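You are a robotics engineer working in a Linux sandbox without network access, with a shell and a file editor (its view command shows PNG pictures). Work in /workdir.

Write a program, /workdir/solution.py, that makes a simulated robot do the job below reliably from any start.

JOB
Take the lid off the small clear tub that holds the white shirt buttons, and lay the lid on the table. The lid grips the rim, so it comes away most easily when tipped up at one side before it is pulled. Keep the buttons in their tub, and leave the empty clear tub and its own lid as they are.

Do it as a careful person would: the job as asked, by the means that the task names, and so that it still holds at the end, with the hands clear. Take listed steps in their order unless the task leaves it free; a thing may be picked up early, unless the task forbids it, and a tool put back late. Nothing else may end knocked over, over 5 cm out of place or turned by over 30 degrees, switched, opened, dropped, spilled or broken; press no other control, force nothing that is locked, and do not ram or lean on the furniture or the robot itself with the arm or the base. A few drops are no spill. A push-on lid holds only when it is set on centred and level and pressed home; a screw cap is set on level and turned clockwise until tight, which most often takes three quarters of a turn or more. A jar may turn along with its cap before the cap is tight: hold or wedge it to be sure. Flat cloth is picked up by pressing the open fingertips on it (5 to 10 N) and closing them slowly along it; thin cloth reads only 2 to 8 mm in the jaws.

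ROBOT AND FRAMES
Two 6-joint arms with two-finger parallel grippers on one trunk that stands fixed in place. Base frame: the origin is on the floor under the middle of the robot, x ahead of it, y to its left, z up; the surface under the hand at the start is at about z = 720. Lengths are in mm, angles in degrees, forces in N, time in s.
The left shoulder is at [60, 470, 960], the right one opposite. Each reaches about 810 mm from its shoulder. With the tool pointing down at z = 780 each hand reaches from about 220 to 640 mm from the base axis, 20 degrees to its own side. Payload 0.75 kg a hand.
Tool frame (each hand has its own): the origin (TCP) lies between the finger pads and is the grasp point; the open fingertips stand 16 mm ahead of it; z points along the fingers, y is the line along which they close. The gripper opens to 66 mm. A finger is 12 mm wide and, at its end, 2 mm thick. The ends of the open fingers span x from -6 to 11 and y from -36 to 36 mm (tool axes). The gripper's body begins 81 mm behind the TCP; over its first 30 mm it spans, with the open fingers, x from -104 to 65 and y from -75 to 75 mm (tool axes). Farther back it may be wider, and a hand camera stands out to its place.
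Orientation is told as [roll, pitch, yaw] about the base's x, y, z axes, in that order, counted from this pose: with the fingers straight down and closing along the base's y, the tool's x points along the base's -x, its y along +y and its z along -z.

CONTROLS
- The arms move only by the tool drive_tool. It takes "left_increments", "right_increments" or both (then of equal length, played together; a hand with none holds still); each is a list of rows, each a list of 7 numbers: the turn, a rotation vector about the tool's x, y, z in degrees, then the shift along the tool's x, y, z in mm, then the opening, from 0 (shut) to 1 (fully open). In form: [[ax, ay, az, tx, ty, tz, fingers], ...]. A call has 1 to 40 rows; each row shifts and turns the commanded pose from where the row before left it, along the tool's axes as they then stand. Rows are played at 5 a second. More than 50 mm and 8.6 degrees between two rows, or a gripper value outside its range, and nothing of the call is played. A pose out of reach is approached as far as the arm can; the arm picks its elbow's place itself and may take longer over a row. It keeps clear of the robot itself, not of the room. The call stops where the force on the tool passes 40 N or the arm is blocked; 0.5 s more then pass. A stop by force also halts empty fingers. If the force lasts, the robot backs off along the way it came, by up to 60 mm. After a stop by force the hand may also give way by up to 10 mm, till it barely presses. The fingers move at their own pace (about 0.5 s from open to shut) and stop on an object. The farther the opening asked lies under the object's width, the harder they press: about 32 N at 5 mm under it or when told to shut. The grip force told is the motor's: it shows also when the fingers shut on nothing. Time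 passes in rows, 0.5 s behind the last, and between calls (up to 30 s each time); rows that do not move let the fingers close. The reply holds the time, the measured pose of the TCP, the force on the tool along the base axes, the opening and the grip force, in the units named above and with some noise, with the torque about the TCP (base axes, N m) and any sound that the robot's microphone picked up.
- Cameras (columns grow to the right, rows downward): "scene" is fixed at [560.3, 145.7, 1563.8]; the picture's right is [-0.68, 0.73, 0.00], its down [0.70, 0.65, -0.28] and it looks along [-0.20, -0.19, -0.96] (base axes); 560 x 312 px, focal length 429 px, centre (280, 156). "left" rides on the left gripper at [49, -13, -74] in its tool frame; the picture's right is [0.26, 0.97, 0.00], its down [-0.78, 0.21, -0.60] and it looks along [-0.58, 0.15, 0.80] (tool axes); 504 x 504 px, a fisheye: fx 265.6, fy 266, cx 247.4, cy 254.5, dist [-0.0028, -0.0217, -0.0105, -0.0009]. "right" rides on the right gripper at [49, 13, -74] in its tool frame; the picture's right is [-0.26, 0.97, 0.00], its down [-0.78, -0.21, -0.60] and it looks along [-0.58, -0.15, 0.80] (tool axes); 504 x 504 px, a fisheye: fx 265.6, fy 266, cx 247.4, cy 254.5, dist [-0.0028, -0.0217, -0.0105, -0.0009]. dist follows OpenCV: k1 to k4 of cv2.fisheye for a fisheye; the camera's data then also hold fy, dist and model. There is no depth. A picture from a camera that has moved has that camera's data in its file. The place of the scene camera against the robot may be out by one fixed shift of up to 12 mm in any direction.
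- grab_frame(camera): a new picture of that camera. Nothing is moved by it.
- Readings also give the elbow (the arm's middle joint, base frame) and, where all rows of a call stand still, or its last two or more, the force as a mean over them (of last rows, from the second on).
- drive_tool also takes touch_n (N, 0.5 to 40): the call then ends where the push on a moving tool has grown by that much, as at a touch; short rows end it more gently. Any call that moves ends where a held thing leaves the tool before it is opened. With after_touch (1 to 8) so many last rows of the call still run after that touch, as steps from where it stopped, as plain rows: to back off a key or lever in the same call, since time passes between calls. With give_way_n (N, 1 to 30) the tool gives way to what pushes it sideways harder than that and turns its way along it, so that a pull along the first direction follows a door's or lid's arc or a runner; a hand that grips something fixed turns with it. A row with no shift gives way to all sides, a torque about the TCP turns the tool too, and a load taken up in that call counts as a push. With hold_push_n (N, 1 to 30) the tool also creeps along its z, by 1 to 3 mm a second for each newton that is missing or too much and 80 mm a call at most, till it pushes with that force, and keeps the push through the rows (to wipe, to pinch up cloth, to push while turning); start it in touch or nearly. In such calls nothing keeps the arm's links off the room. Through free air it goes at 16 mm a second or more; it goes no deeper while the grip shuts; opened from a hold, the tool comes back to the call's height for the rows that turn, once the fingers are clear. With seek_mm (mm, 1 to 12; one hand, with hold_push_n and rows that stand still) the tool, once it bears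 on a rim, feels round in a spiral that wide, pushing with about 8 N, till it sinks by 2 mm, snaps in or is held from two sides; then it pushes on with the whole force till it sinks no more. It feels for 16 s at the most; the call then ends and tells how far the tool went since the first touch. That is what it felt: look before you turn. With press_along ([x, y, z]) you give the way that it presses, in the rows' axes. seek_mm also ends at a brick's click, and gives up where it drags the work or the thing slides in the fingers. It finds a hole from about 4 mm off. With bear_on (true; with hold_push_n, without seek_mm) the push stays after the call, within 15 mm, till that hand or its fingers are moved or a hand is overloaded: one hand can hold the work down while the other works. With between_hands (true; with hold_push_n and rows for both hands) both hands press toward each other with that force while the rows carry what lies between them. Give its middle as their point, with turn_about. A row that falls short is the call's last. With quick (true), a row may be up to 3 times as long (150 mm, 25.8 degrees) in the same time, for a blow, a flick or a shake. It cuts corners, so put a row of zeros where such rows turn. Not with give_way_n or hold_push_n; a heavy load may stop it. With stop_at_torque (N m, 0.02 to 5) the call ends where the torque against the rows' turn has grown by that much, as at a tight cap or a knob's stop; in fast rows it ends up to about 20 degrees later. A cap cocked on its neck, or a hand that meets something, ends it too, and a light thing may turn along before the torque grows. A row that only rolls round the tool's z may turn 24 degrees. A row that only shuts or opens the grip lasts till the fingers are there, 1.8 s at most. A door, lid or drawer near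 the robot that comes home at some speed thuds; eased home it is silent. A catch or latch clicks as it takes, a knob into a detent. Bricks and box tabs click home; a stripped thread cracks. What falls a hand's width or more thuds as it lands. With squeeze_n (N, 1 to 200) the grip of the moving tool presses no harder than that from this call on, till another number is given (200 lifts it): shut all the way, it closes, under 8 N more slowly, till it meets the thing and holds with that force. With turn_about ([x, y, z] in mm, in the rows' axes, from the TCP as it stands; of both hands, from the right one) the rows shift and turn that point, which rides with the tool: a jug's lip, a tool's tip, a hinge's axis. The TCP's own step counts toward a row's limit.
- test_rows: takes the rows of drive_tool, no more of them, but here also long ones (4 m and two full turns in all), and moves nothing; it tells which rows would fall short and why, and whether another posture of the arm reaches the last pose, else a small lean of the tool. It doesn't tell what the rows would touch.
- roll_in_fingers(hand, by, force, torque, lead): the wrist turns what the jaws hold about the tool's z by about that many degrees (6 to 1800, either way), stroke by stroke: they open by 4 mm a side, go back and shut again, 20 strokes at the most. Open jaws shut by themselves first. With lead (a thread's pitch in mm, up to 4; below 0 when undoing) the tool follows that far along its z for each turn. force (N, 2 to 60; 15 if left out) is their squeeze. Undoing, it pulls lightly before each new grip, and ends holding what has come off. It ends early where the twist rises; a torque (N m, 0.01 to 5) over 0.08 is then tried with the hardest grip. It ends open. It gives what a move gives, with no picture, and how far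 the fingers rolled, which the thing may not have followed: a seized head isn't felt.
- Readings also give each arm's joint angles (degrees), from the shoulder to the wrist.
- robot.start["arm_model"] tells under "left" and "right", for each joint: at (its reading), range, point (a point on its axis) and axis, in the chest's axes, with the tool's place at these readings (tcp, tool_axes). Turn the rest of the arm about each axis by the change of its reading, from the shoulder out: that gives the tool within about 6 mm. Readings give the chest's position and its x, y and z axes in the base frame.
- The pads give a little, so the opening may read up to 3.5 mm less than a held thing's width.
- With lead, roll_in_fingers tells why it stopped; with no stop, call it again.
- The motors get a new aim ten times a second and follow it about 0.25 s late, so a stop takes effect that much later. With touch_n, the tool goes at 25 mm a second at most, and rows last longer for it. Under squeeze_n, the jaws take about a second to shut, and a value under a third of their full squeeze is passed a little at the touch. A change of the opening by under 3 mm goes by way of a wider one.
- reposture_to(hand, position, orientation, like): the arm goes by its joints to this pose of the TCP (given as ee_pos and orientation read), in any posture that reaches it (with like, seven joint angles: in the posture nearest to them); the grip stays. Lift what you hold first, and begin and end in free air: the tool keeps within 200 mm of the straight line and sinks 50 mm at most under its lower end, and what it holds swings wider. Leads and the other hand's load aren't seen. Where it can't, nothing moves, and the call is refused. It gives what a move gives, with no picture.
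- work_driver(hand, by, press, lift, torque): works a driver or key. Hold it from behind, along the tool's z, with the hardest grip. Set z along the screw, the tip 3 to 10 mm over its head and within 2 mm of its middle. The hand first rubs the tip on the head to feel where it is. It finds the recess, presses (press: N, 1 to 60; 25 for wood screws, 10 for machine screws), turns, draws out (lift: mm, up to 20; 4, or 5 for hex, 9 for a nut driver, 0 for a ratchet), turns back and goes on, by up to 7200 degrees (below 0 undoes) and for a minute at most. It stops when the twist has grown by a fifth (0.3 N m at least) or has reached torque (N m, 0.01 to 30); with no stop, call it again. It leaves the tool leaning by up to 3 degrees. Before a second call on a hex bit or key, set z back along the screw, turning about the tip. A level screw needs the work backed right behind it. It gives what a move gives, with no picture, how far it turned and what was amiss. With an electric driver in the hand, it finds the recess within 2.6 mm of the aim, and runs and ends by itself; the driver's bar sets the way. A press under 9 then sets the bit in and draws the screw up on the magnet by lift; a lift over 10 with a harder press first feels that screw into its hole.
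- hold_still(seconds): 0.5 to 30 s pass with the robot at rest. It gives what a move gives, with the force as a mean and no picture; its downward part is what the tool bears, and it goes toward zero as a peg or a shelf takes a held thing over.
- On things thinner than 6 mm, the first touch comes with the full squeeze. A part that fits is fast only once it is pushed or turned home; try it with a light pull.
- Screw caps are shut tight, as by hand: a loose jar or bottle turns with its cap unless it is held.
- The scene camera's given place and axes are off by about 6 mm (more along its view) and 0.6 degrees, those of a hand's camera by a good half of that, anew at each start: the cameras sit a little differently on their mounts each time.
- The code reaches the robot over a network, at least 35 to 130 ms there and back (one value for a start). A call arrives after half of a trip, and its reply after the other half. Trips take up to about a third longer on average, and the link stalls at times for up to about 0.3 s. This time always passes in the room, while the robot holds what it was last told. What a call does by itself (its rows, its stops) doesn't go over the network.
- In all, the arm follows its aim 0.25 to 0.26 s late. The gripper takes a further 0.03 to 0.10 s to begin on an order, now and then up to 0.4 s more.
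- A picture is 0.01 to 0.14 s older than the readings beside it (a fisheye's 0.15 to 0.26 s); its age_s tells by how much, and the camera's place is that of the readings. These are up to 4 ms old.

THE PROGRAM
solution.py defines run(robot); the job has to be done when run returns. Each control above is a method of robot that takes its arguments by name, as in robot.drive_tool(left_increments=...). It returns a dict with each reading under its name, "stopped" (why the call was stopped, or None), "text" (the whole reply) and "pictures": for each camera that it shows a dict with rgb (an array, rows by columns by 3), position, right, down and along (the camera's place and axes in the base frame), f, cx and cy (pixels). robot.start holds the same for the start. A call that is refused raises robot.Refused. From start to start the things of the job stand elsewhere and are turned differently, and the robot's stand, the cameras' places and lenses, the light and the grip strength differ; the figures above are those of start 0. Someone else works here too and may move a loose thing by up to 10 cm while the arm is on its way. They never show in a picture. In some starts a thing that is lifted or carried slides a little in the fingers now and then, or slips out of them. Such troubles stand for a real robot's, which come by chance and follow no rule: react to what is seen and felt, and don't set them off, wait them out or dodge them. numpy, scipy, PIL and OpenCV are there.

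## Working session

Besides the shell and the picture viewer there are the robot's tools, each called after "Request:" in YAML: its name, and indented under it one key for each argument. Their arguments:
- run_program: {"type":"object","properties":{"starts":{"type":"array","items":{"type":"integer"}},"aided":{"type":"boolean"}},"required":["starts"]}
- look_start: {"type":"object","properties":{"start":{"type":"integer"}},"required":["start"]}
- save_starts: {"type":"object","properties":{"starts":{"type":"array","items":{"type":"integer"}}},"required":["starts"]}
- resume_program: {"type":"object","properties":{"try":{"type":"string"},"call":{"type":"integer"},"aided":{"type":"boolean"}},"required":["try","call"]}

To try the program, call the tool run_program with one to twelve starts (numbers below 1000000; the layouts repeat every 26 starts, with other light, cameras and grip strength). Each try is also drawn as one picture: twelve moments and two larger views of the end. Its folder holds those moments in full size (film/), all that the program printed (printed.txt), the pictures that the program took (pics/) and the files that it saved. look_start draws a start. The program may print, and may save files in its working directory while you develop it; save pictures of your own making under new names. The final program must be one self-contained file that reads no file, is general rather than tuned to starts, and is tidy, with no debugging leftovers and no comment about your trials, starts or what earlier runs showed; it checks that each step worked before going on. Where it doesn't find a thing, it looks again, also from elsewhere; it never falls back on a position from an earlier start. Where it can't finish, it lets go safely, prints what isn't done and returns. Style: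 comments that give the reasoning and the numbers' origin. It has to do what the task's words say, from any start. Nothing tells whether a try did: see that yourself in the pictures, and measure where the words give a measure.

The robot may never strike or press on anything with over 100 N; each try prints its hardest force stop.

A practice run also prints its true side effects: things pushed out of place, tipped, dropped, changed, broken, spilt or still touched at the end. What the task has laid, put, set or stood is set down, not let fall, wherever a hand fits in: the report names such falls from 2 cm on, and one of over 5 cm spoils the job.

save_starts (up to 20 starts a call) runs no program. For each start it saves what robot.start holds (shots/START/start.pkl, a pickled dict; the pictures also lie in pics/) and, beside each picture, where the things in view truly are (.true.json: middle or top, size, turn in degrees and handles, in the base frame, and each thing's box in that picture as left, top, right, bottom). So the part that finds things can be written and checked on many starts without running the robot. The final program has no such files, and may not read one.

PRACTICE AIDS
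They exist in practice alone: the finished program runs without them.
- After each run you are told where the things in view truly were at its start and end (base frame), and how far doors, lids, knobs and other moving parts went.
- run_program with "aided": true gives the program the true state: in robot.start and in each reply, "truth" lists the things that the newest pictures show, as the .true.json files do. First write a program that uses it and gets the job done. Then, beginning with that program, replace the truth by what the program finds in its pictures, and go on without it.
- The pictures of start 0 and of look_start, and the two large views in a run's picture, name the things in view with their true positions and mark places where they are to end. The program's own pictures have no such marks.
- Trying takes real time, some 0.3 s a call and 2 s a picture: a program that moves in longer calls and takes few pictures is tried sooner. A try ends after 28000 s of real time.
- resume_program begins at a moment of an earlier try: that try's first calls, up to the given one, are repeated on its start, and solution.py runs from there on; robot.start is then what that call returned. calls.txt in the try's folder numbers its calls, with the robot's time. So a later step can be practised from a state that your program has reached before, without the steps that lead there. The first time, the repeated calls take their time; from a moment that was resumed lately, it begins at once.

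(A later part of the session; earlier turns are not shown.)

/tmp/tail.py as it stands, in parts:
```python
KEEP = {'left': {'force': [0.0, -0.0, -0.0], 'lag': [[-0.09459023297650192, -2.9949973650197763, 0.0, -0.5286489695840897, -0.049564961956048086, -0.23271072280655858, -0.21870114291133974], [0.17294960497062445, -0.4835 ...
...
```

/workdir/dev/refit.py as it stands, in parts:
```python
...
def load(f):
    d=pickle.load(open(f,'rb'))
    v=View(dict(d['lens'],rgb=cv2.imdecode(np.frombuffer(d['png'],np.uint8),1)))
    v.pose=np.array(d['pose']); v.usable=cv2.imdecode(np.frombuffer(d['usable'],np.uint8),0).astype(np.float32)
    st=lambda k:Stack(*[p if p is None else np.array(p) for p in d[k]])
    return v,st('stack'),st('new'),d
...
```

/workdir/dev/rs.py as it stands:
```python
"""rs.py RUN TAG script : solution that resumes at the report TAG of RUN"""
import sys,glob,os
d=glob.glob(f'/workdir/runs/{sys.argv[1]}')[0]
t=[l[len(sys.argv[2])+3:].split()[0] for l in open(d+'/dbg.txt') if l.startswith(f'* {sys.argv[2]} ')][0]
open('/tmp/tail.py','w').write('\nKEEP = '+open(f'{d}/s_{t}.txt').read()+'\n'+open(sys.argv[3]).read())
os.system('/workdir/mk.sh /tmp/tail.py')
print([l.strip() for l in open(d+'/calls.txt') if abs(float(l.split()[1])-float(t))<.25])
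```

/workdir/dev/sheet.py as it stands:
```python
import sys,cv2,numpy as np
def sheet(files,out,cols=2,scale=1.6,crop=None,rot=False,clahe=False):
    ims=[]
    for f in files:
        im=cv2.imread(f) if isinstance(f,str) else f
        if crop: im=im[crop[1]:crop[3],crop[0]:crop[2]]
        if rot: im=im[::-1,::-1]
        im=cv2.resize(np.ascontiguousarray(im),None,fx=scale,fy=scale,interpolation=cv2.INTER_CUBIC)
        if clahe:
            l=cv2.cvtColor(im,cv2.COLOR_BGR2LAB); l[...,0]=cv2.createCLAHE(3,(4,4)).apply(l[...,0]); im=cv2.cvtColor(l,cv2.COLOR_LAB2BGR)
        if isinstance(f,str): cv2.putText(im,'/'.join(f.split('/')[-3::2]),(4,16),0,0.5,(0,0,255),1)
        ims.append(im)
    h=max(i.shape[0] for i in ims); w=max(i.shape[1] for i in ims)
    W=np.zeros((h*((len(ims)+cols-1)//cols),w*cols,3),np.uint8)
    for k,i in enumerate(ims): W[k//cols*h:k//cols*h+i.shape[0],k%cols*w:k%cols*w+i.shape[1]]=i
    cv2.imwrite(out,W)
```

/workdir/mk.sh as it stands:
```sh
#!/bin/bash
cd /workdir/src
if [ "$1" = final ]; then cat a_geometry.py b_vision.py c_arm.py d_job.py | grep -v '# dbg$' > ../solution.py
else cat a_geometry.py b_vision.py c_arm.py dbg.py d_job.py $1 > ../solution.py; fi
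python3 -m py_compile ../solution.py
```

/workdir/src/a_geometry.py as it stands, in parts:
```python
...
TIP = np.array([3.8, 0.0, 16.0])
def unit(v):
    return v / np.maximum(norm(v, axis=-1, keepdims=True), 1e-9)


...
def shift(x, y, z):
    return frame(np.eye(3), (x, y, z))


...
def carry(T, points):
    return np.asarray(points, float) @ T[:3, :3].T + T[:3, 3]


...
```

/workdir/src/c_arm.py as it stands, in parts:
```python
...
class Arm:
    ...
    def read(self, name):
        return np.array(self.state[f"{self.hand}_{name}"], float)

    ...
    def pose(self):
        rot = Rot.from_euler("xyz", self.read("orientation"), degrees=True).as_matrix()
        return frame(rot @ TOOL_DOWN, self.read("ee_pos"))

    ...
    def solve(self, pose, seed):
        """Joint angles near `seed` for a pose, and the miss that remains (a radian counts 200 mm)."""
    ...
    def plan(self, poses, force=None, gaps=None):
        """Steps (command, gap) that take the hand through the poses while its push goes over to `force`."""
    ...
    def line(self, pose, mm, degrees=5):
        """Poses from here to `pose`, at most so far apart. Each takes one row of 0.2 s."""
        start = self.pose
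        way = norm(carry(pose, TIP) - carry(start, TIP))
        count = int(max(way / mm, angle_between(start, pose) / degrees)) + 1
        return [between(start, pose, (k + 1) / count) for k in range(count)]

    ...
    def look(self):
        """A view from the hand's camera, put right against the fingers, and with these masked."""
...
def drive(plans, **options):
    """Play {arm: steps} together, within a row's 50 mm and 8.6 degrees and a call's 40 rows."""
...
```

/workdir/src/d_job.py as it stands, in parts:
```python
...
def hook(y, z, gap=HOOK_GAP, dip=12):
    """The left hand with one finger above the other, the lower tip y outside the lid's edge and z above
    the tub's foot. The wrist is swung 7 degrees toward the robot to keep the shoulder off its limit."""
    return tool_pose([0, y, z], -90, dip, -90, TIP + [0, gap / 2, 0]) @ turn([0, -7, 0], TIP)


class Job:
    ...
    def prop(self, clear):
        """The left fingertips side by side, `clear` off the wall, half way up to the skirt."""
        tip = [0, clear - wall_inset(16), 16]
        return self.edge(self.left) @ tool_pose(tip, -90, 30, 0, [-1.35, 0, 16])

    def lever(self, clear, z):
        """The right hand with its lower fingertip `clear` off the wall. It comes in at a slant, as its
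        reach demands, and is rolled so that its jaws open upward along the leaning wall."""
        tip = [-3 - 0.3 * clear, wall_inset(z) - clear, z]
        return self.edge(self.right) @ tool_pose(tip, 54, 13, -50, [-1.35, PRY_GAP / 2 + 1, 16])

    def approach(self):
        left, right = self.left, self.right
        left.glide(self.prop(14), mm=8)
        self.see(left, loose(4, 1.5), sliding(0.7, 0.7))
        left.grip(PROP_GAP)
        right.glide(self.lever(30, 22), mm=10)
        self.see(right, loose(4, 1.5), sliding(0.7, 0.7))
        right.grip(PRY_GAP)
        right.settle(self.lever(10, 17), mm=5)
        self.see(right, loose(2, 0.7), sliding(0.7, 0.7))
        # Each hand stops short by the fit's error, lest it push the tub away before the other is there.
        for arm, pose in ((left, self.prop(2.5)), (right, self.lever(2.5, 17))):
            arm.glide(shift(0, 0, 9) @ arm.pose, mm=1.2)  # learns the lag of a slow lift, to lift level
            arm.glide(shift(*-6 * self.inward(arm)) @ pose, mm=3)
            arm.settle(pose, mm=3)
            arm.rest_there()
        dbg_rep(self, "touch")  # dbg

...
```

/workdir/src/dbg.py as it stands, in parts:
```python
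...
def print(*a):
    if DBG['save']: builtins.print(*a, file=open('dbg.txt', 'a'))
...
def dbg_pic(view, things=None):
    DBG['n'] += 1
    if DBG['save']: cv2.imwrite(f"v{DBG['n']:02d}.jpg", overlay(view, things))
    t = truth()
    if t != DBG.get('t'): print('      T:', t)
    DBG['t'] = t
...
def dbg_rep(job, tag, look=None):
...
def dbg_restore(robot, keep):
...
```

View /workdir/pics/a.png

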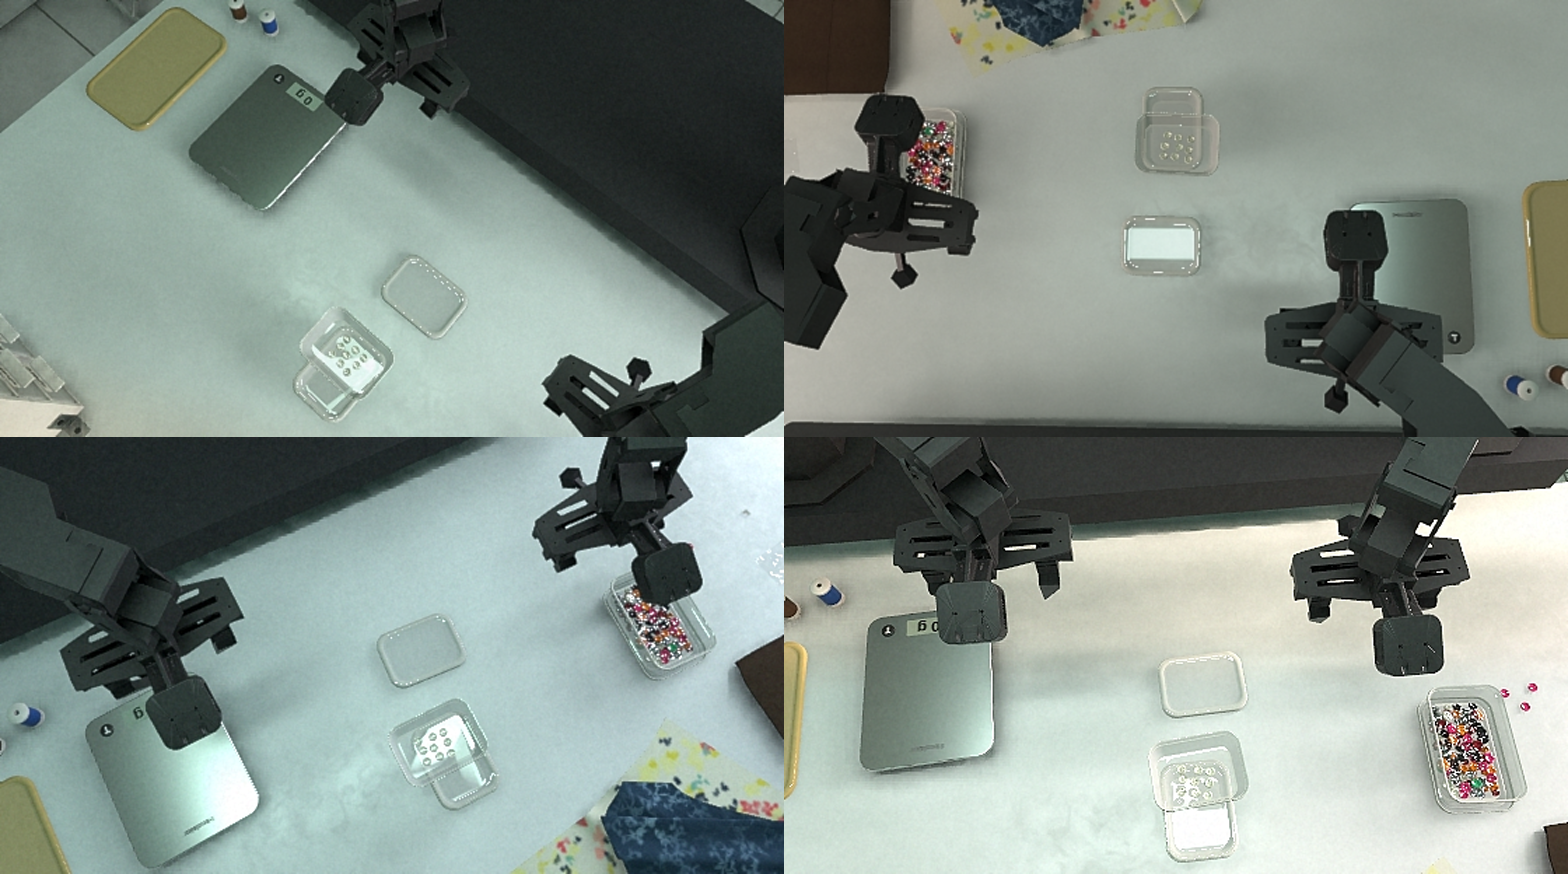

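```bash
cd /workdir && grep -c 'snap' runs/*/printed.txt runs/*/dbg.txt | grep -v ':0' | tr '\n' ' '; echo; for s in 025_start4 025_start8; do grep -B3 -A5 'heard: .*snap' runs/$s/dbg.txt | cut -c1-200; echo; done; python3 - <<'E'
import json,glob
t=json.load(open(sorted(glob.glob('/workdir/shots/0/pics/*scene*.true.json'))[0]))
t=t if isinstance(t,list) else t.get('things',t)
for x in t:
    if 'lid' in x['name']: print(x)
E
```

```text
runs/011_start0/printed.txt:1 runs/014_start0/printed.txt:1 runs/025_start4/dbg.txt:1 runs/025_start8/dbg.txt:1 runs/036_start152/dbg.txt:1 runs/036_start158/dbg.txt:1 
      T: tub 556 72 782 y-1 t0 | lid 557 59 818 y-3 t23 | S 590 80 740 y-90 t0 | S lid 590 80 758 y-90 t0
* narrow 97.0 L [10.3 20.4 71.3 10.2 18.7 82.3] F [-16.   4.   8.] g 11.1 0.1 R [ -4.6 -67.2  38.6   3.2 -70.2  48. ] F [ 2.  1. -1.] g 12.6 0.1
      T: tub 556 72 782 y-1 t0 | lid 558 57 819 y-4 t25 | S 590 80 740 y-90 t0 | S lid 590 80 758 y-90 t0
    >> heard: snap
* pinched 99.8 L [11.7 22.1 72.5 11.7 21.7 75.5] F [-8.  3.  5.] g 3.0 13.3 R [ -5.4 -88.4  37.4   2.5 -91.4  46.8] F [ 11.   9. -11.] g 12.6 0.0
      T: tub 557 74 782 y-2 t0 | lid 559 56 821 y-4 t19 | S 590 80 740 y-90 t0 | S lid 590 80 758 y-90 t0
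* lifted 101.8 L [  5.9  19.5  99.3   5.9  19.  102.2] F [ 21.  -5. -12.] g 3.0 13.4 R [ -5.2 -88.5  37.8   2.7 -91.4  47.2] F [  9.   8. -11.] g 12.6 0.0
fit24 q0.35 (571.3 60.1 767.6; 1.5 0.9 -3.8) in lo (6.4 -33.7 42.2; 0.0 0.0 89.3) 
      T: tub 557 74 782 y-2 t0 | lid 555 56 849 y-4 t19 | S 590 80 740 y-90 t0 | S lid 590 80 758 y-90 t0

gap 12 11.4
* pried 51.1 L [ 16.2  47.7  29.7 -18.   48.6  29.1] F [ 4. 11. -3.] g 34.2 0.6 R [ -4.7 -50.   30.7   2.4 -52.8  39.1] F [ -3. -11.  -1.] g 11.4 0.2
      T: tub 560 78 793 y-2 t1 | lid 561 78 812 y-2 t1 | S 590 80 740 y-90 t0 | S lid 590 80 758 y-90 t0
    >> heard: snap
* off 60.9 L [ 17.3  79.   31.3 -16.6  80.   30.4] F [ 19.  -6. -11.] g 33.9 0.0 R [ -3.3 -73.   32.3   4.1 -76.   40.9] F [ 15.  12. -13.] g 11.7 0.1
TROUBLE the lid did not come loose
fit14 q0.38 (570.7 75.1 764.7; -0.3 1.5 2.4) in lo (4.9 -27.4 42.0; 0.0 0.0 89.4) 
      T: tub 563 74 782 y-2 t0 | lid 563 75 801 y-1 t0 | S 590 80 740 y-90 t0 | S lid 590 80 758 y-90 t0
fit15 q0.19 (597.2 55.0 761.4; -0.5 -0.7 -85.8) in lo (-13.1 7.9 42.0; 0.0 0.0 90.6) 

{'name': 'shirt button tub lid', 'centre': [560.0, 79.0, 801.0], 'size': [86.0, 116.0, 7.0], 'yaw': 0.0, 'tilt': 0, 'foot_top_z': [797.0, 804.0], 'box': [227, 224, 301, 299]}
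{'name': 'sorting tub lid', 'centre': [590.0, 80.0, 758.0], 'size': [86.0, 116.0, 7.0], 'yaw': -90.0, 'tilt': 0, 'foot_top_z': [755.0, 762.0], 'box': [218, 239, 288, 312]}
```

```bash
cd /workdir && python3 - <<'E'
import glob,re
for d in sorted(glob.glob('runs/03[0-6]*')):
    L=open(d+'/dbg.txt').read().splitlines(); out=[]
    for i,l in enumerate(L):
        if l.startswith('* under'):
            f=[x for x in L[:i] if x.startswith('fit')][-1]
            lid=re.findall(r'lid \((.*)\)',f)
            g=lambda l:[[float(x) for x in m.split()] for m in re.findall(r'\[([^\]]*)\]',l)]
            h=[x for x in L[i:] if x.startswith('* hooked')][:1]
            p=[x for x in L[i:] if x.startswith('* pinched')][:1]
            if h and p: print(d[5:],'under',g(l)[0][1:3],'hooked',g(h[0])[0][1:3],'pinch',re.findall(r'g (\S+)',p[0])[0],'lid',*lid)
E
```

```text
032_start131 under [51.5, 27.0] hooked [51.0, 55.8] pinch 1.8 lid -1.5 3.8 41.0; 0.5 0.4 1.3
032_start132 under [53.2, 26.0] hooked [50.5, 57.5] pinch 2.3 lid 0.6 2.2 40.1; 1.1 0.1 1.1
032_start133 under [52.1, 26.3] hooked [52.3, 55.4] pinch 3.1 lid -0.7 1.0 40.4; 0.8 0.1 -1.9
032_start134 under [52.1, 27.6] hooked [52.1, 56.0] pinch 1.9 lid 0.1 2.3 41.2; -0.5 0.3 -0.2
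032_start135 under [51.1, 27.6] hooked [53.1, 55.3] pinch 2.0 lid -1.1 1.2 40.8; -0.1 0.4 0.5
032_start136 under [52.1, 28.9] hooked [51.4, 54.5] pinch 2.2 lid -1.0 0.3 39.1; 1.2 0.4 1.8
033_start137 under [54.6, 26.7] hooked [52.7, 57.6] pinch 2.1 lid -0.8 3.5 41.7; -0.7 0.2 1.3
033_start138 under [53.3, 27.8] hooked [53.3, 55.6] pinch 2.4 lid 0.1 3.4 40.1; 0.7 -0.0 0.1
033_start139 under [54.0, 27.8] hooked [52.2, 55.5] pinch 1.8 lid -1.0 1.0 40.3; -0.1 -0.0 1.2
033_start140 under [53.8, 26.6] hooked [51.2, 57.1] pinch 3.4 lid -0.2 2.5 38.7; 0.9 -0.7 2.7
033_start141 under [53.2, 28.1] hooked [52.9, 53.8] pinch 2.2 lid -0.2 2.3 40.3; 0.8 0.4 0.9
033_start142 under [53.3, 28.5] hooked [54.0, 55.8] pinch 2.3 lid 0.7 2.1 39.8; 0.1 0.3 1.7
033_start143 under [54.0, 28.6] hooked [52.6, 55.6] pinch 2.2 lid 0.3 1.4 40.7; -0.6 0.3 0.9
033_start144 under [53.5, 29.4] hooked [54.3, 57.3] pinch 0.0 lid 0.6 -0.4 38.4; 0.9 -0.5 2.3
033_start144 under [53.2, 30.1] hooked [53.7, 56.2] pinch 3.1 lid -0.1 1.2 39.3; 1.0 -0.4 2.0
033_start145 under [52.9, 28.8] hooked [52.7, 53.8] pinch 3.1 lid -0.5 -0.6 39.9; -0.1 -0.9 -0.8
033_start146 under [53.1, 28.3] hooked [52.5, 55.8] pinch 2.0 lid -0.6 6.5 43.1; 0.6 0.4 0.6
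033_start147 under [55.0, 26.6] hooked [52.3, 54.9] pinch 2.2 lid 0.3 0.2 39.5; 0.6 0.2 2.2
033_start148 under [53.2, 27.0] hooked [52.6, 55.5] pinch 1.9 lid 1.5 0.9 40.3; -0.2 0.2 0.4
034_start146 under [51.8, 29.0] hooked [51.9, 56.3] pinch 1.8 lid -0.6 4.3 40.6; -0.0 0.2 -2.3
034_start146 under [50.9, 28.0] hooked [50.9, 58.2] pinch 1.8 lid 1.3 -0.6 41.4; -0.4 0.8 1.0
034_start149 under [52.7, 25.2] hooked [52.2, 54.6] pinch 0.0 lid -1.0 3.0 40.0; -0.1 -0.2 -1.5
034_start149 under [51.2, 26.7] hooked [50.5, 57.7] pinch 2.3 lid -0.2 1.1 41.1; -0.7 -0.1 1.4
035_start150 under [51.4, 29.4] hooked [51.1, 57.4] pinch 1.9 lid -0.2 1.7 40.8; -0.0 0.1 -1.5
035_start150 under [52.7, 25.7] hooked [50.8, 55.4] pinch 0.0 lid -3.8 -8.6 40.0; 1.4 -3.7 2.1
035_start150 under [50.9, 29.4] hooked [50.9, 56.4] pinch 0.0 lid -3.3 -6.8 40.3; 1.5 -3.9 3.5
035_start150 under [52.7, 29.3] hooked [50.8, 58.1] pinch 0.0 lid -2.5 -7.4 40.2; 1.5 -3.7 4.1
035_start150 under [51.6, 30.1] hooked [51.3, 57.9] pinch 0.0 lid -3.4 -5.1 41.8; 1.1 -3.7 3.2
035_start150 under [51.6, 28.1] hooked [50.2, 56.5] pinch 0.0 lid -2.3 -6.0 40.6; 2.1 -4.2 3.6
035_start151 under [51.6, 28.2] hooked [51.6, 56.8] pinch 2.3 lid 0.2 0.5 39.2; 0.7 -0.5 1.8
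035_start151 under [52.1, 28.3] hooked [52.6, 55.7] pinch 2.0 lid 1.3 10.5 42.2; 3.7 2.0 2.2
036_start152 under [52.7, 27.8] hooked [53.0, 55.3] pinch 4.8 lid 2.6 0.7 39.0; 1.1 3.5 0.6
036_start153 under [51.4, 26.1] hooked [52.6, 58.1] pinch 0.0 lid 0.1 0.2 38.8; 1.2 -0.7 3.0
036_start153 under [51.7, 28.9] hooked [50.6, 57.4] pinch 2.1 lid -0.5 3.7 40.9; 0.1 0.6 2.6
036_start154 under [51.6, 25.9] hooked [51.2, 57.2] pinch 1.9 lid -3.1 4.3 43.0; -0.8 -2.2 1.9
036_start155 under [51.2, 29.5] hooked [50.9, 54.4] pinch 2.1 lid -1.6 -0.7 41.3; -1.7 1.7 2.0
036_start156 under [51.9, 27.6] hooked [51.5, 56.9] pinch 2.4 lid 0.6 0.1 39.0; 1.0 -0.6 1.4
036_start157 under [50.6, 27.7] hooked [51.1, 58.4] pinch 1.8 lid 1.1 1.7 39.6; 0.7 0.0 1.4
036_start158 under [52.5, 28.0] hooked [51.0, 55.9] pinch 2.3 lid -0.2 -2.9 40.7; -0.8 0.0 -1.6
036_start159 under [50.9, 27.3] hooked [50.3, 55.5] pinch 1.8 lid 0.1 2.2 40.1; 0.3 0.2 1.2
036_start160 under [53.0, 26.4] hooked [53.0, 56.8] pinch 0.0 lid 0.8 2.1 40.9; 0.0 0.3 -0.0
036_start160 under [51.2, 26.1] hooked [51.3, 55.6] pinch 2.2 lid 0.9 3.5 40.9; -0.3 0.3 1.5
036_start161 under [52.8, 24.4] hooked [49.7, 56.7] pinch 2.4 lid -0.9 1.1 40.4; -0.0 0.1 -1.2
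036_start162 under [51.7, 29.2] hooked [51.0, 57.5] pinch 2.2 lid -1.0 1.1 40.3; 0.0 0.1 -0.1
036_start163 under [50.6, 26.5] hooked [51.6, 55.7] pinch 2.2 lid -0.7 -0.8 39.6; -0.3 -0.1 -0.1
```

```bash
cd /workdir && cat > dev/g1.py <<'E'
def run(robot):
    job = dbg_restore(robot, KEEP); self = job
    left, right = self.left, self.right
    inward = {arm: self.inward(arm) for arm in (left, right)}
    heights = {arm: arm.pose[2, 3] for arm in inward}
    aside = 2 * unit((left.stack.lower - left.stack.tub)[:2, 3]) - 2 * inward[left][:2]
    dbg_rep(self, 'start', left); dbg_pic(right.look())
    for lift, force in ((4, 5),):
        goals = {arm: shift(*aside, max(1, heights[arm] + lift - arm.pose[2, 3])) @ arm.pose for arm in inward}
        plans = {arm: arm.plan(arm.line(goals[arm], mm=1.2), force * inward[arm]) for arm in inward}
        for arm in plans:
            print(arm.hand, 'way', arm.way, 'lag', arm.lag.round(2).tolist())
            for c, g in plans[arm]: print('   ', carry(c, TIP) - carry(arm.pose, TIP), (arm.solve(c, arm.angles)[0] - arm.angles).round(2).tolist())
        for k in range(len(plans[left])):
            drive({arm: plans[arm][k:k + 1] or plans[arm][-1:] for arm in plans})
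            dbg_rep(self, f"row{k}")
        dbg_rep(self, f"{force}N", left); dbg_pic(right.look())
E
python3 dev/rs.py 036_start152 touch dev/g1.py
```

```text
['29 49.2 s drive_tool']
```

Request:
resume_program:
  try: "036_start152"
  call: 29
  aided: true

```text
start 152: the program ran to its end; ended at 54 s after 10 calls; force stops 0; side effects: shirt button tub is still touched; picture: runs/037_start152/film.png
truly, at the start (base frame, mm): shirt button tub middle [560.0, 29.0, 782.0], turned 0.0 degrees; white table top [570.0, 115.0, 720.0], turned -90.0 degrees; shirt button tub lid middle [560.0, 29.0, 801.0], turned 0.0 degrees; 12.5 mm flower button middle [506.0, 353.0, 730.0], turned 52.0 degrees; 11 mm shirt button middle [562.0, 47.0, 766.0], turned 50.0 degrees; 15 mm domed button middle [486.0, 361.0, 727.0], turned -26.0 degrees; 11 mm shirt button middle [547.0, 32.0, 766.0], turned -8.0 degrees; 15 mm domed button middle [499.0, 362.0, 729.0], turned 84.0 degrees; 15 mm flower button middle [496.0, 360.0, 726.0], turned 81.0 degrees; 12.5 mm button middle [512.0, 354.0, 726.0], turned 176.0 degrees; 10 mm button middle [526.0, 355.0, 731.0], turned -140.0 degrees; 12.5 mm button middle [508.0, 365.0, 730.0], turned -54.0 degrees; 12.5 mm domed button middle [540.0, 355.0, 734.0], turned -161.0 degrees; 15 mm button middle [498.0, 374.0, 730.0], turned 48.0 degrees; 12.5 mm button middle [535.0, 353.0, 729.0], turned 42.0 degrees; 11 mm shirt button middle [576.0, 44.0, 766.0], turned 82.0 degrees
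truly, at the end (base frame, mm): shirt button tub middle [563.0, 33.0, 787.0], turned -1.0 degrees; white table top [570.0, 115.0, 720.0], turned -90.0 degrees; 11 mm shirt button middle [560.0, 17.0, 771.0], turned 74.0 degrees; 11 mm shirt button middle [547.0, 16.0, 771.0], turned -5.0 degrees; 11 mm shirt button middle [575.0, 14.0, 771.0], turned 40.0 degrees; 11 mm shirt button middle [565.0, 50.0, 770.0], turned 50.0 degrees; 11 mm shirt button middle [551.0, 51.0, 770.0], turned -6.0 degrees; 11 mm shirt button middle [580.0, 46.0, 771.0], turned 81.0 degrees; 11 mm shirt button middle [563.0, 30.0, 771.0], turned 57.0 degrees; shirt button tub lid middle [563.0, 33.0, 806.0], turned -1.0 degrees; 11 mm shirt button middle [550.0, 35.0, 770.0], turned -8.0 degrees; 11 mm shirt button middle [576.0, 31.0, 771.0], turned 40.0 degrees; sorting tub lid middle [592.0, 32.0, 758.0], turned -89.0 degrees; sorting tub middle [592.0, 32.0, 740.0], turned -89.0 degrees; 15 mm button middle [586.0, 351.0, 729.0], turned 178.0 degrees; 15 mm button middle [598.0, 356.0, 729.0], turned 77.0 degrees
```

```bash
cd /workdir && cut -c1-190 runs/037_start152/dbg.txt
```

```text
* start 49.2 L [ 19.6  53.1  18.1 -14.6  53.1  17.9] F [ 2.  1. -1.] g 34.2 0.0 R [ -1.2 -55.2  16.4   4.1 -57.3  22.7] F [-4. -4. -1.] g 8.5 0.0
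      T: tub 562 29 783 y0 t1 | lid 562 29 801 y0 t1 | S 592 32 740 y-89 t0 | S lid 592 32 758 y-89 t0
left way [-1. -1.  0. -1. -1.  1.  1.] lag [[-0.16, -2.86, 0.0, -0.65, 0.07, -0.12, -0.26], [0.22, -0.46, 0.0, -0.36, 0.66, 0.35, 0.19]]
    [10.2 -2.9 35.3] [-0.16, -2.86, 0.0, -0.65, 0.07, 0.35, 0.19]
    [ 9.3 -4.3 36.7] [-0.03, -2.95, 0.0, -0.72, 0.03, 0.48, 0.3]
    [ 8.4 -5.7 38.1] [0.1, -3.03, 0.0, -0.79, -0.0, 0.6, 0.42]
    [ 7.6 -7.1 39.5] [0.23, -3.12, 0.0, -0.87, -0.04, 0.73, 0.53]
    [ 6.7 -8.6 40.9] [0.36, -3.2, 0.0, -0.94, -0.07, 0.85, 0.65]
    [  5.8 -10.   42.3] [0.49, -3.28, 0.0, -1.02, -0.1, 0.98, 0.76]
right way [ 1. -1.  0. -1. -1.  1.  1.] lag [[-0.02, -2.79, 0.0, -0.69, 0.01, -0.6, -0.11], [0.48, -0.36, 0.0, -0.11, 0.21, 0.08, -0.1]]
    [ 7.6  8.9 37.7] [0.25, -2.79, 0.0, -0.69, 0.01, 0.08, -0.1]
    [ 6.6 11.3 39.6] [0.45, -2.88, 0.0, -0.83, -0.1, 0.13, -0.01]
    [ 5.6 13.8 41.5] [0.65, -2.97, 0.0, -0.98, -0.21, 0.18, 0.09]
    [ 2.8 18.3 43.3] [1.08, -3.06, 0.0, -1.13, -0.32, 0.23, 0.18]
    [ 1.7 20.8 45.2] [1.28, -3.15, 0.0, -1.28, -0.43, 0.28, 0.28]
    [ 0.7 23.3 47.1] [1.48, -3.24, 0.0, -1.44, -0.54, 0.33, 0.37]
    >> heard: snap
* row0 50.1 L [ 19.8  53.4  18.8 -14.2  53.4  18.6] F [ 15.  -7. -10.] g 34.0 0.0 R [ -0.8 -55.6  15.8   4.5 -57.6  22.2] F [  1.  -0. -10.] g 8.5 0.2
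* row1 50.9 L [ 19.9  53.8  21.1 -14.1  53.8  20.8] F [ 4. -2. -8.] g 34.0 0.6 R [ -1.3 -54.8  16.6   4.1 -56.9  22.9] F [-2. -3. -9.] g 8.5 0.1
* row2 51.6 L [ 19.9  53.9  21.7 -14.3  53.9  21.4] F [ 5. -1. -8.] g 34.2 0.5 R [ -1.3 -54.1  17.5   4.  -56.1  23.8] F [-2. -3. -8.] g 8.5 0.1
* row3 52.4 L [ 20.5  54.4  22.  -13.7  54.3  21.7] F [ 8. -1. -8.] g 34.2 0.2 R [ -1.3 -52.7  19.5   3.9 -54.7  25.7] F [-1. -4. -8.] g 8.3 0.0
* row4 53.1 L [ 20.7  54.4  22.4 -13.5  54.4  22.1] F [ 6. -0. -8.] g 34.2 0.6 R [ -1.1 -51.6  20.3   4.1 -53.6  26.5] F [ 0. -6. -8.] g 8.3 0.2
* row5 53.9 L [ 20.7  54.8  23.  -13.5  54.9  22.8] F [-4.  6. -7.] g 34.2 0.1 R [ -1.1 -50.5  21.3   4.1 -52.5  27.5] F [-4. -8. -6.] g 8.3 0.1
* 5N 53.9 L [ 20.7  54.8  23.  -13.5  54.9  22.8] F [-4.  6. -7.] g 34.2 0.1 R [ -1.1 -50.5  21.3   4.1 -52.5  27.5] F [-4. -8. -6.] g 8.3 0.1
      T: tub 563 32 787 y-1 t2 | lid 562 33 806 y-1 t2 | S 592 32 740 y-89 t0 | S lid 592 32 758 y-89 t0
      T: tub 563 33 787 y-1 t2 | lid 562 33 806 y-1 t2 | S 592 32 740 y-89 t0 | S lid 592 32 758 y-89 t0
```

```bash
cd /workdir && cat > dev/gap.py <<'E'
import glob,re,sys
rows=[]
for d in sorted(glob.glob('/workdir/runs/'+sys.argv[1])):
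    L=open(d+'/dbg.txt').read().splitlines()
    g=lambda l:[[float(x) for x in m.split()] for m in re.findall(r'\[([^\]]*)\]',l)]
    try: r=[g([l for l in L if l.startswith('* '+t+' ')][0]) for t in ('touch','5N','8N','full')]
    except IndexError: continue
    s=[(x[0][1]+x[0][4])/2-x[2][1] for x in r]
    rows.append((round(s[0]-s[3],1),d.split('/')[-1],[round(v,1) for v in s],'L',r[0][0][1:3],'R',r[0][2][1:3],'F',r[0][1][1],r[0][3][1],'snap' if any('heard: snap' in l for l in L) else ''))
for r in sorted(rows): print(*r)
E
python3 dev/gap.py '03[0-6]*'
```

```text
4.2 033_start146 [109.8, 107.6, 106.5, 105.5] L [54.1, 16.5] R [-55.7, 17.1] F -0.0 4.0 
4.8 036_start157 [106.3, 104.2, 103.0, 101.5] L [53.4, 14.7] R [-52.9, 17.2] F -0.0 4.0 
4.9 036_start153 [106.3, 104.5, 103.0, 101.4] L [52.6, 17.7] R [-53.7, 17.9] F 2.0 -2.0 
5.4 036_start159 [107.3, 104.3, 102.7, 101.9] L [52.7, 14.9] R [-54.6, 17.7] F -2.0 6.0 
5.5 032_start133 [107.5, 105.2, 103.0, 102.0] L [53.4, 15.6] R [-54.0, 20.9] F -2.0 6.0 
5.6 032_start136 [106.7, 103.8, 101.8, 101.0] L [52.3, 17.7] R [-54.4, 17.5] F 0.0 2.0 
5.7 033_start147 [104.8, 102.2, 100.2, 99.1] L [52.0, 16.9] R [-52.8, 17.5] F -1.0 1.0 
5.7 036_start162 [106.4, 103.8, 101.1, 100.7] L [53.0, 17.0] R [-53.4, 17.5] F 1.0 -2.0 
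5.8 035_start150 [106.3, 103.2, 101.4, 100.5] L [52.6, 18.0] R [-53.7, 16.5] F 2.0 1.0 
5.8 035_start151 [108.4, 106.5, 104.2, 102.7] L [53.1, 18.9] R [-55.3, 18.1] F 1.0 -2.0 
5.9 033_start139 [107.1, 104.3, 102.3, 101.2] L [53.3, 16.8] R [-53.8, 17.4] F 1.0 4.0 
6.2 032_start131 [105.5, 102.2, 101.2, 99.3] L [52.7, 15.8] R [-52.8, 16.4] F 0.0 -6.0 
6.3 033_start143 [107.5, 103.9, 102.0, 101.2] L [53.0, 17.1] R [-54.6, 16.8] F 0.0 -2.0 
6.6 033_start137 [105.2, 102.1, 99.6, 98.6] L [52.8, 14.2] R [-52.4, 21.0] F -3.0 7.0 
6.7 033_start141 [106.7, 103.6, 101.0, 100.0] L [52.2, 20.2] R [-54.4, 17.1] F 1.0 5.0 
6.7 033_start145 [106.5, 103.8, 101.0, 99.8] L [52.7, 18.3] R [-53.8, 16.0] F 1.0 -5.0 
6.8 036_start152 [108.1, 105.6, 102.9, 101.3] L [53.1, 18.2] R [-55.0, 16.4] F -0.0 -6.0 snap
6.9 032_start135 [108.2, 104.8, 102.1, 101.3] L [53.0, 18.7] R [-55.3, 16.2] F -2.0 5.0 
6.9 034_start146 [106.5, 102.5, 100.7, 99.7] L [53.4, 14.6] R [-53.2, 17.3] F -1.0 -1.0 
7.0 033_start144 [105.8, 103.6, 100.2, 98.7] L [53.5, 16.3] R [-52.2, 20.1] F -1.0 -1.0 
7.1 032_start132 [106.8, 103.1, 100.9, 99.6] L [53.0, 16.4] R [-53.8, 18.8] F -2.0 4.0 
7.3 034_start149 [106.6, 103.2, 100.2, 99.2] L [52.5, 15.2] R [-54.0, 16.6] F 1.0 -2.0 
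7.5 036_start155 [106.3, 104.8, 100.6, 98.8] L [52.9, 15.4] R [-53.4, 19.1] F -1.0 -1.0 
7.9 036_start158 [107.5, 104.3, 100.6, 99.6] L [53.7, 17.6] R [-53.8, 16.1] F 1.0 -4.0 snap
8.2 033_start142 [106.8, 103.4, 100.5, 98.5] L [53.4, 16.2] R [-53.4, 16.7] F 2.0 -2.0 
8.2 036_start160 [108.8, 105.2, 101.5, 100.7] L [54.1, 15.7] R [-54.8, 16.7] F 0.0 -4.0 
8.2 036_start161 [105.4, 101.8, 98.3, 97.2] L [51.4, 18.3] R [-54.0, 17.0] F 0.0 -1.0 
8.3 036_start154 [107.2, 103.1, 100.8, 98.8] L [52.9, 17.9] R [-54.2, 18.3] F 0.0 7.0 
8.7 033_start138 [105.8, 101.5, 98.5, 97.1] L [53.0, 16.0] R [-52.7, 18.8] F -0.0 2.0 
8.8 033_start140 [106.1, 101.1, 98.6, 97.2] L [52.8, 18.9] R [-53.3, 18.3] F -0.0 3.0 
9.4 036_start156 [105.7, 101.2, 98.2, 96.3] L [53.3, 16.6] R [-52.2, 17.7] F -2.0 -0.0 
9.7 036_start163 [105.0, 99.8, 96.8, 95.3] L [53.0, 16.4] R [-52.0, 19.2] F -2.0 3.0 
9.8 032_start134 [107.6, 103.6, 99.8, 97.8] L [53.5, 17.0] R [-54.2, 14.2] F -1.0 -0.0 
9.9 033_start148 [109.1, 103.8, 100.2, 99.2] L [54.0, 16.7] R [-55.0, 21.0] F -1.0 1.0 
```

```bash
cd /workdir && sed -n 12,31p runs/036_start152/calls.txt; grep '^fit' runs/036_start152/dbg.txt | head -9; cat dev/vs.py; python3 dev/vs.py 036_start152 '6:10'
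```

```text
12 26.2 s drive_tool
13 28.2 s drive_tool
14 28.3 s grab_frame
15 30.3 s drive_tool
16 32.2 s drive_tool
17 33.4 s drive_tool
18 33.4 s grab_frame
19 34.1 s grab_frame
20 37.3 s drive_tool
21 38.4 s drive_tool
22 39.8 s drive_tool
23 41.0 s drive_tool
24 41.9 s drive_tool
25 44.3 s drive_tool
26 45.9 s drive_tool
27 47.0 s drive_tool
28 48.2 s drive_tool
29 49.2 s drive_tool
30 51.0 s drive_tool
31 53.3 s drive_tool
fit1 q0.36 (567.3 20.7 769.4; -3.3 0.6 0.1) in lo (2.2 -33.3 42.0; 0.0 0.0 89.8) 
fit2 q0.20 (601.4 17.4 723.9; 1.5 -3.2 -86.9) in lo (-25.3 1.3 42.0; 0.0 0.0 87.6) 
fit3 q0.46 (572.2 29.1 771.1; -4.2 0.4 1.3) in lo (2.2 -30.5 42.0; 0.0 0.0 89.0) 
fit4 q0.31 (570.3 17.2 750.3; -1.8 1.3 -1.7) in lo (1.4 -31.0 42.0; 0.0 0.0 88.8) 
fit5 q0.34 (575.4 21.1 748.5; -0.3 2.3 -1.6) in lo (1.1 -30.3 42.0; 0.0 0.0 89.7) 
fit6 q0.37 (572.1 33.0 770.2; -1.7 -0.1 2.1) in lo (0.9 -30.2 42.0; 0.0 0.0 89.2) 
fit7 q0.29 (578.4 23.9 753.5; -0.4 1.5 -1.8) in lo (0.3 -31.7 42.0; 0.0 0.0 89.9) 
fit8 q0.23 (576.5 25.5 755.2; -0.1 0.9 -1.3) in lo (0.7 -32.4 42.0; 0.0 0.0 90.0) 
fit9 q0.28 (578.6 25.7 755.0; 0.8 1.2 -2.4) in lo (0.9 -31.3 42.0; 0.0 0.0 90.0) 
import sys,glob; sys.path.insert(0,'/workdir/dev')
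from sheet import *
ims=[]
for d in sorted(glob.glob('/workdir/runs/'+sys.argv[1])):
  for n in eval('np.r_['+sys.argv[2]+']'):
    im=cv2.imread(f'{d}/v{n:02d}.jpg')
    if im is None: continue
    im=im[100:760,170:830].copy() if im.shape[0]>900 else cv2.resize(im,(660,368))
    cv2.putText(im,f'{d.split("/")[-1]} v{n}',(4,24),0,.9,(0,0,255),2); ims.append(im)
sheet(ims,'/workdir/pics/a.png',cols=3 if len(ims)<=6 else 4,scale=.75 if len(ims)<=6 else .58)
```

View /workdir/pics/a.png

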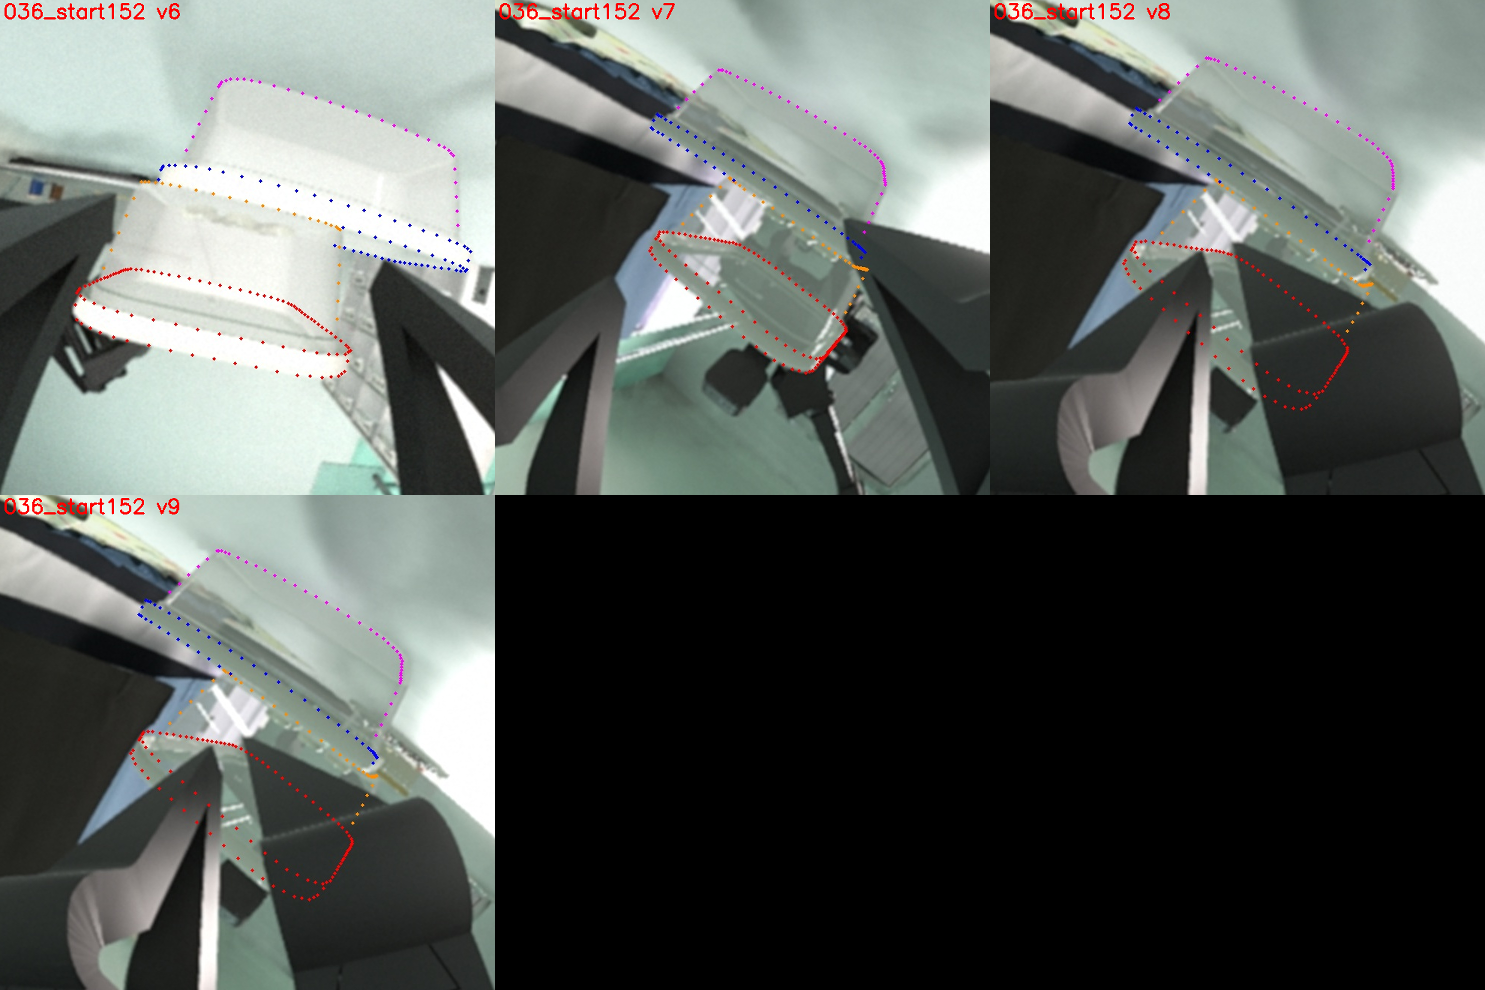

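```bash
cd /workdir && python3 - <<'E'
p='src/d_job.py'; s=open(p).read()
old='''        # Each hand stops short by the fit's error, lest it push the tub away before the other is there.
        for arm, pose in ((left, self.prop(2.5)), (right, self.lever(2.5, 17))):
'''
new='''        # Each hand stops short by twice the fit's error: a tub that is clamped before the hands are on
        # their way up gets pressed onto the lower lid.
        for arm, pose in ((left, self.prop(4.5)), (right, self.lever(4.5, 17))):
'''
assert old in s
open(p,'w').write(s.replace(old,new))
E
cat > dev/g2.py <<'E'
def run(robot):
    job = dbg_restore(robot, KEEP); self = job
    left, right = self.left, self.right
    edge = self.edge(left)
    dbg_rep(self, 'start', left)
    plan = left.plan(left.line(edge @ hook(-7, 57), mm=2))
    for k in range(0, len(plan), 3):
        drive({left: plan[k:k + 3]})
        dbg_rep(self, f"row{k}", left)
E
python3 dev/rs.py 036_start153 under dev/g2.py
```

```text
['56 100.0 s drive_tool']
```

Request:
resume_program:
  try: "036_start153"
  call: 56
  aided: true

```text
start 153: the program ran to its end; ended at 108 s after 13 calls; force stops 0; side effects: none; picture: runs/038_start153/film.png
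truly, at the start (base frame, mm): shirt button tub middle [560.0, 79.0, 782.0], turned 0.0 degrees; white table top [570.0, 165.0, 720.0], turned -90.0 degrees; 12.5 mm flower button middle [505.0, 403.0, 730.0], turned 52.0 degrees; 15 mm domed button middle [485.0, 411.0, 727.0], turned -26.0 degrees; 15 mm domed button middle [499.0, 413.0, 729.0], turned 84.0 degrees; 15 mm flower button middle [495.0, 410.0, 726.0], turned 81.0 degrees; 12.5 mm button middle [508.0, 415.0, 730.0], turned -53.0 degrees; 10 mm button middle [526.0, 405.0, 731.0], turned -140.0 degrees; 15 mm button middle [498.0, 424.0, 730.0], turned 48.0 degrees; 12.5 mm domed button middle [540.0, 405.0, 734.0], turned -161.0 degrees; 10 mm button middle [486.0, 430.0, 728.0], turned -159.0 degrees; 15 mm flower button middle [515.0, 426.0, 730.0], turned 102.0 degrees; 12.5 mm button middle [520.0, 416.0, 728.0], turned -97.0 degrees; 15 mm flower button middle [531.0, 423.0, 731.0], turned -61.0 degrees; 15 mm domed button middle [547.0, 408.0, 732.0], turned 43.0 degrees; mixed button tub middle [543.0, 433.0, 745.0], turned -93.0 degrees
truly, at the end (base frame, mm): shirt button tub middle [566.0, 78.0, 782.0], turned -1.0 degrees; white table top [570.0, 165.0, 720.0], turned -90.0 degrees; 11 mm shirt button middle [563.0, 61.0, 766.0], turned 74.0 degrees; 11 mm shirt button middle [550.0, 61.0, 766.0], turned -5.0 degrees; 11 mm shirt button middle [578.0, 59.0, 766.0], turned 40.0 degrees; shirt button tub lid middle [566.0, 78.0, 802.0], turned 1.0 degrees; 11 mm shirt button middle [567.0, 75.0, 766.0], turned 57.0 degrees; 11 mm shirt button middle [580.0, 76.0, 766.0], turned 40.0 degrees; 11 mm shirt button middle [568.0, 94.0, 766.0], turned 50.0 degrees; 11 mm shirt button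 middle [553.0, 80.0, 766.0], turned -8.0 degrees; 11 mm shirt button middle [554.0, 95.0, 766.0], turned -6.0 degrees; 11 mm shirt button middle [583.0, 91.0, 766.0], turned 81.0 degrees; sorting tub lid middle [590.0, 80.0, 758.0], turned -90.0 degrees; sorting tub middle [590.0, 80.0, 740.0], turned -90.0 degrees; mixed button tub middle [543.0, 433.0, 745.0], turned -93.0 degrees; mixed button tub lid middle [547.0, 437.0, 723.0], turned -93.0 degrees
```

```bash
cd /workdir && sed 's/ R \[.*//; s/| S .*//' runs/038_start153/dbg.txt | cut -c1-150; grep -n "4.5)" src/d_job.py
```

```text
* start 100.0 L [ 3.7 51.5 26.3  3.9 45.2 55.7] F [-10.   4.   6.] g 30.0 0.0
      T: tub 565 81 782 y-1 t0 | lid 565 82 802 y1 t0 
* row0 101.6 L [ 4.4 50.4 29.1  4.6 44.2 58.4] F [ 20.  -5. -14.] g 30.0 0.0
      T: tub 566 80 782 y-2 t0 | lid 566 80 802 y1 t0 
* row3 103.0 L [ 4.  49.7 36.   4.2 43.5 65.3] F [ 20.  -4. -14.] g 30.0 0.1
      T: tub 566 78 782 y-1 t0 | lid 566 78 802 y1 t0 
* row6 104.3 L [ 4.1 49.2 42.2  4.3 42.9 71.5] F [ 20.  -5. -13.] g 30.0 0.1
      T: tub 566 78 782 y-1 t0 | lid 566 77 804 y1 t4 
* row9 105.7 L [ 4.4 52.6 47.7  4.4 46.2 77. ] F [ 20.  -6. -12.] g 30.0 0.0
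      T: tub 566 78 782 y-1 t0 | lid 566 78 802 y1 t0 
* row12 107.0 L [ 5.6 52.3 54.   5.5 45.9 83.4] F [ 19.  -5. -12.] g 30.0 0.2
* row15 108.2 L [ 5.5 52.4 57.4  5.5 46.1 86.8] F [ 15.  -5. -12.] g 30.0 0.0
155:        for arm, pose in ((left, self.prop(4.5)), (right, self.lever(4.5, 17))):
322:        if not shows_lid(left.look(), lid, loose(3, 1.5) + sliding(9, 4.5)):
```

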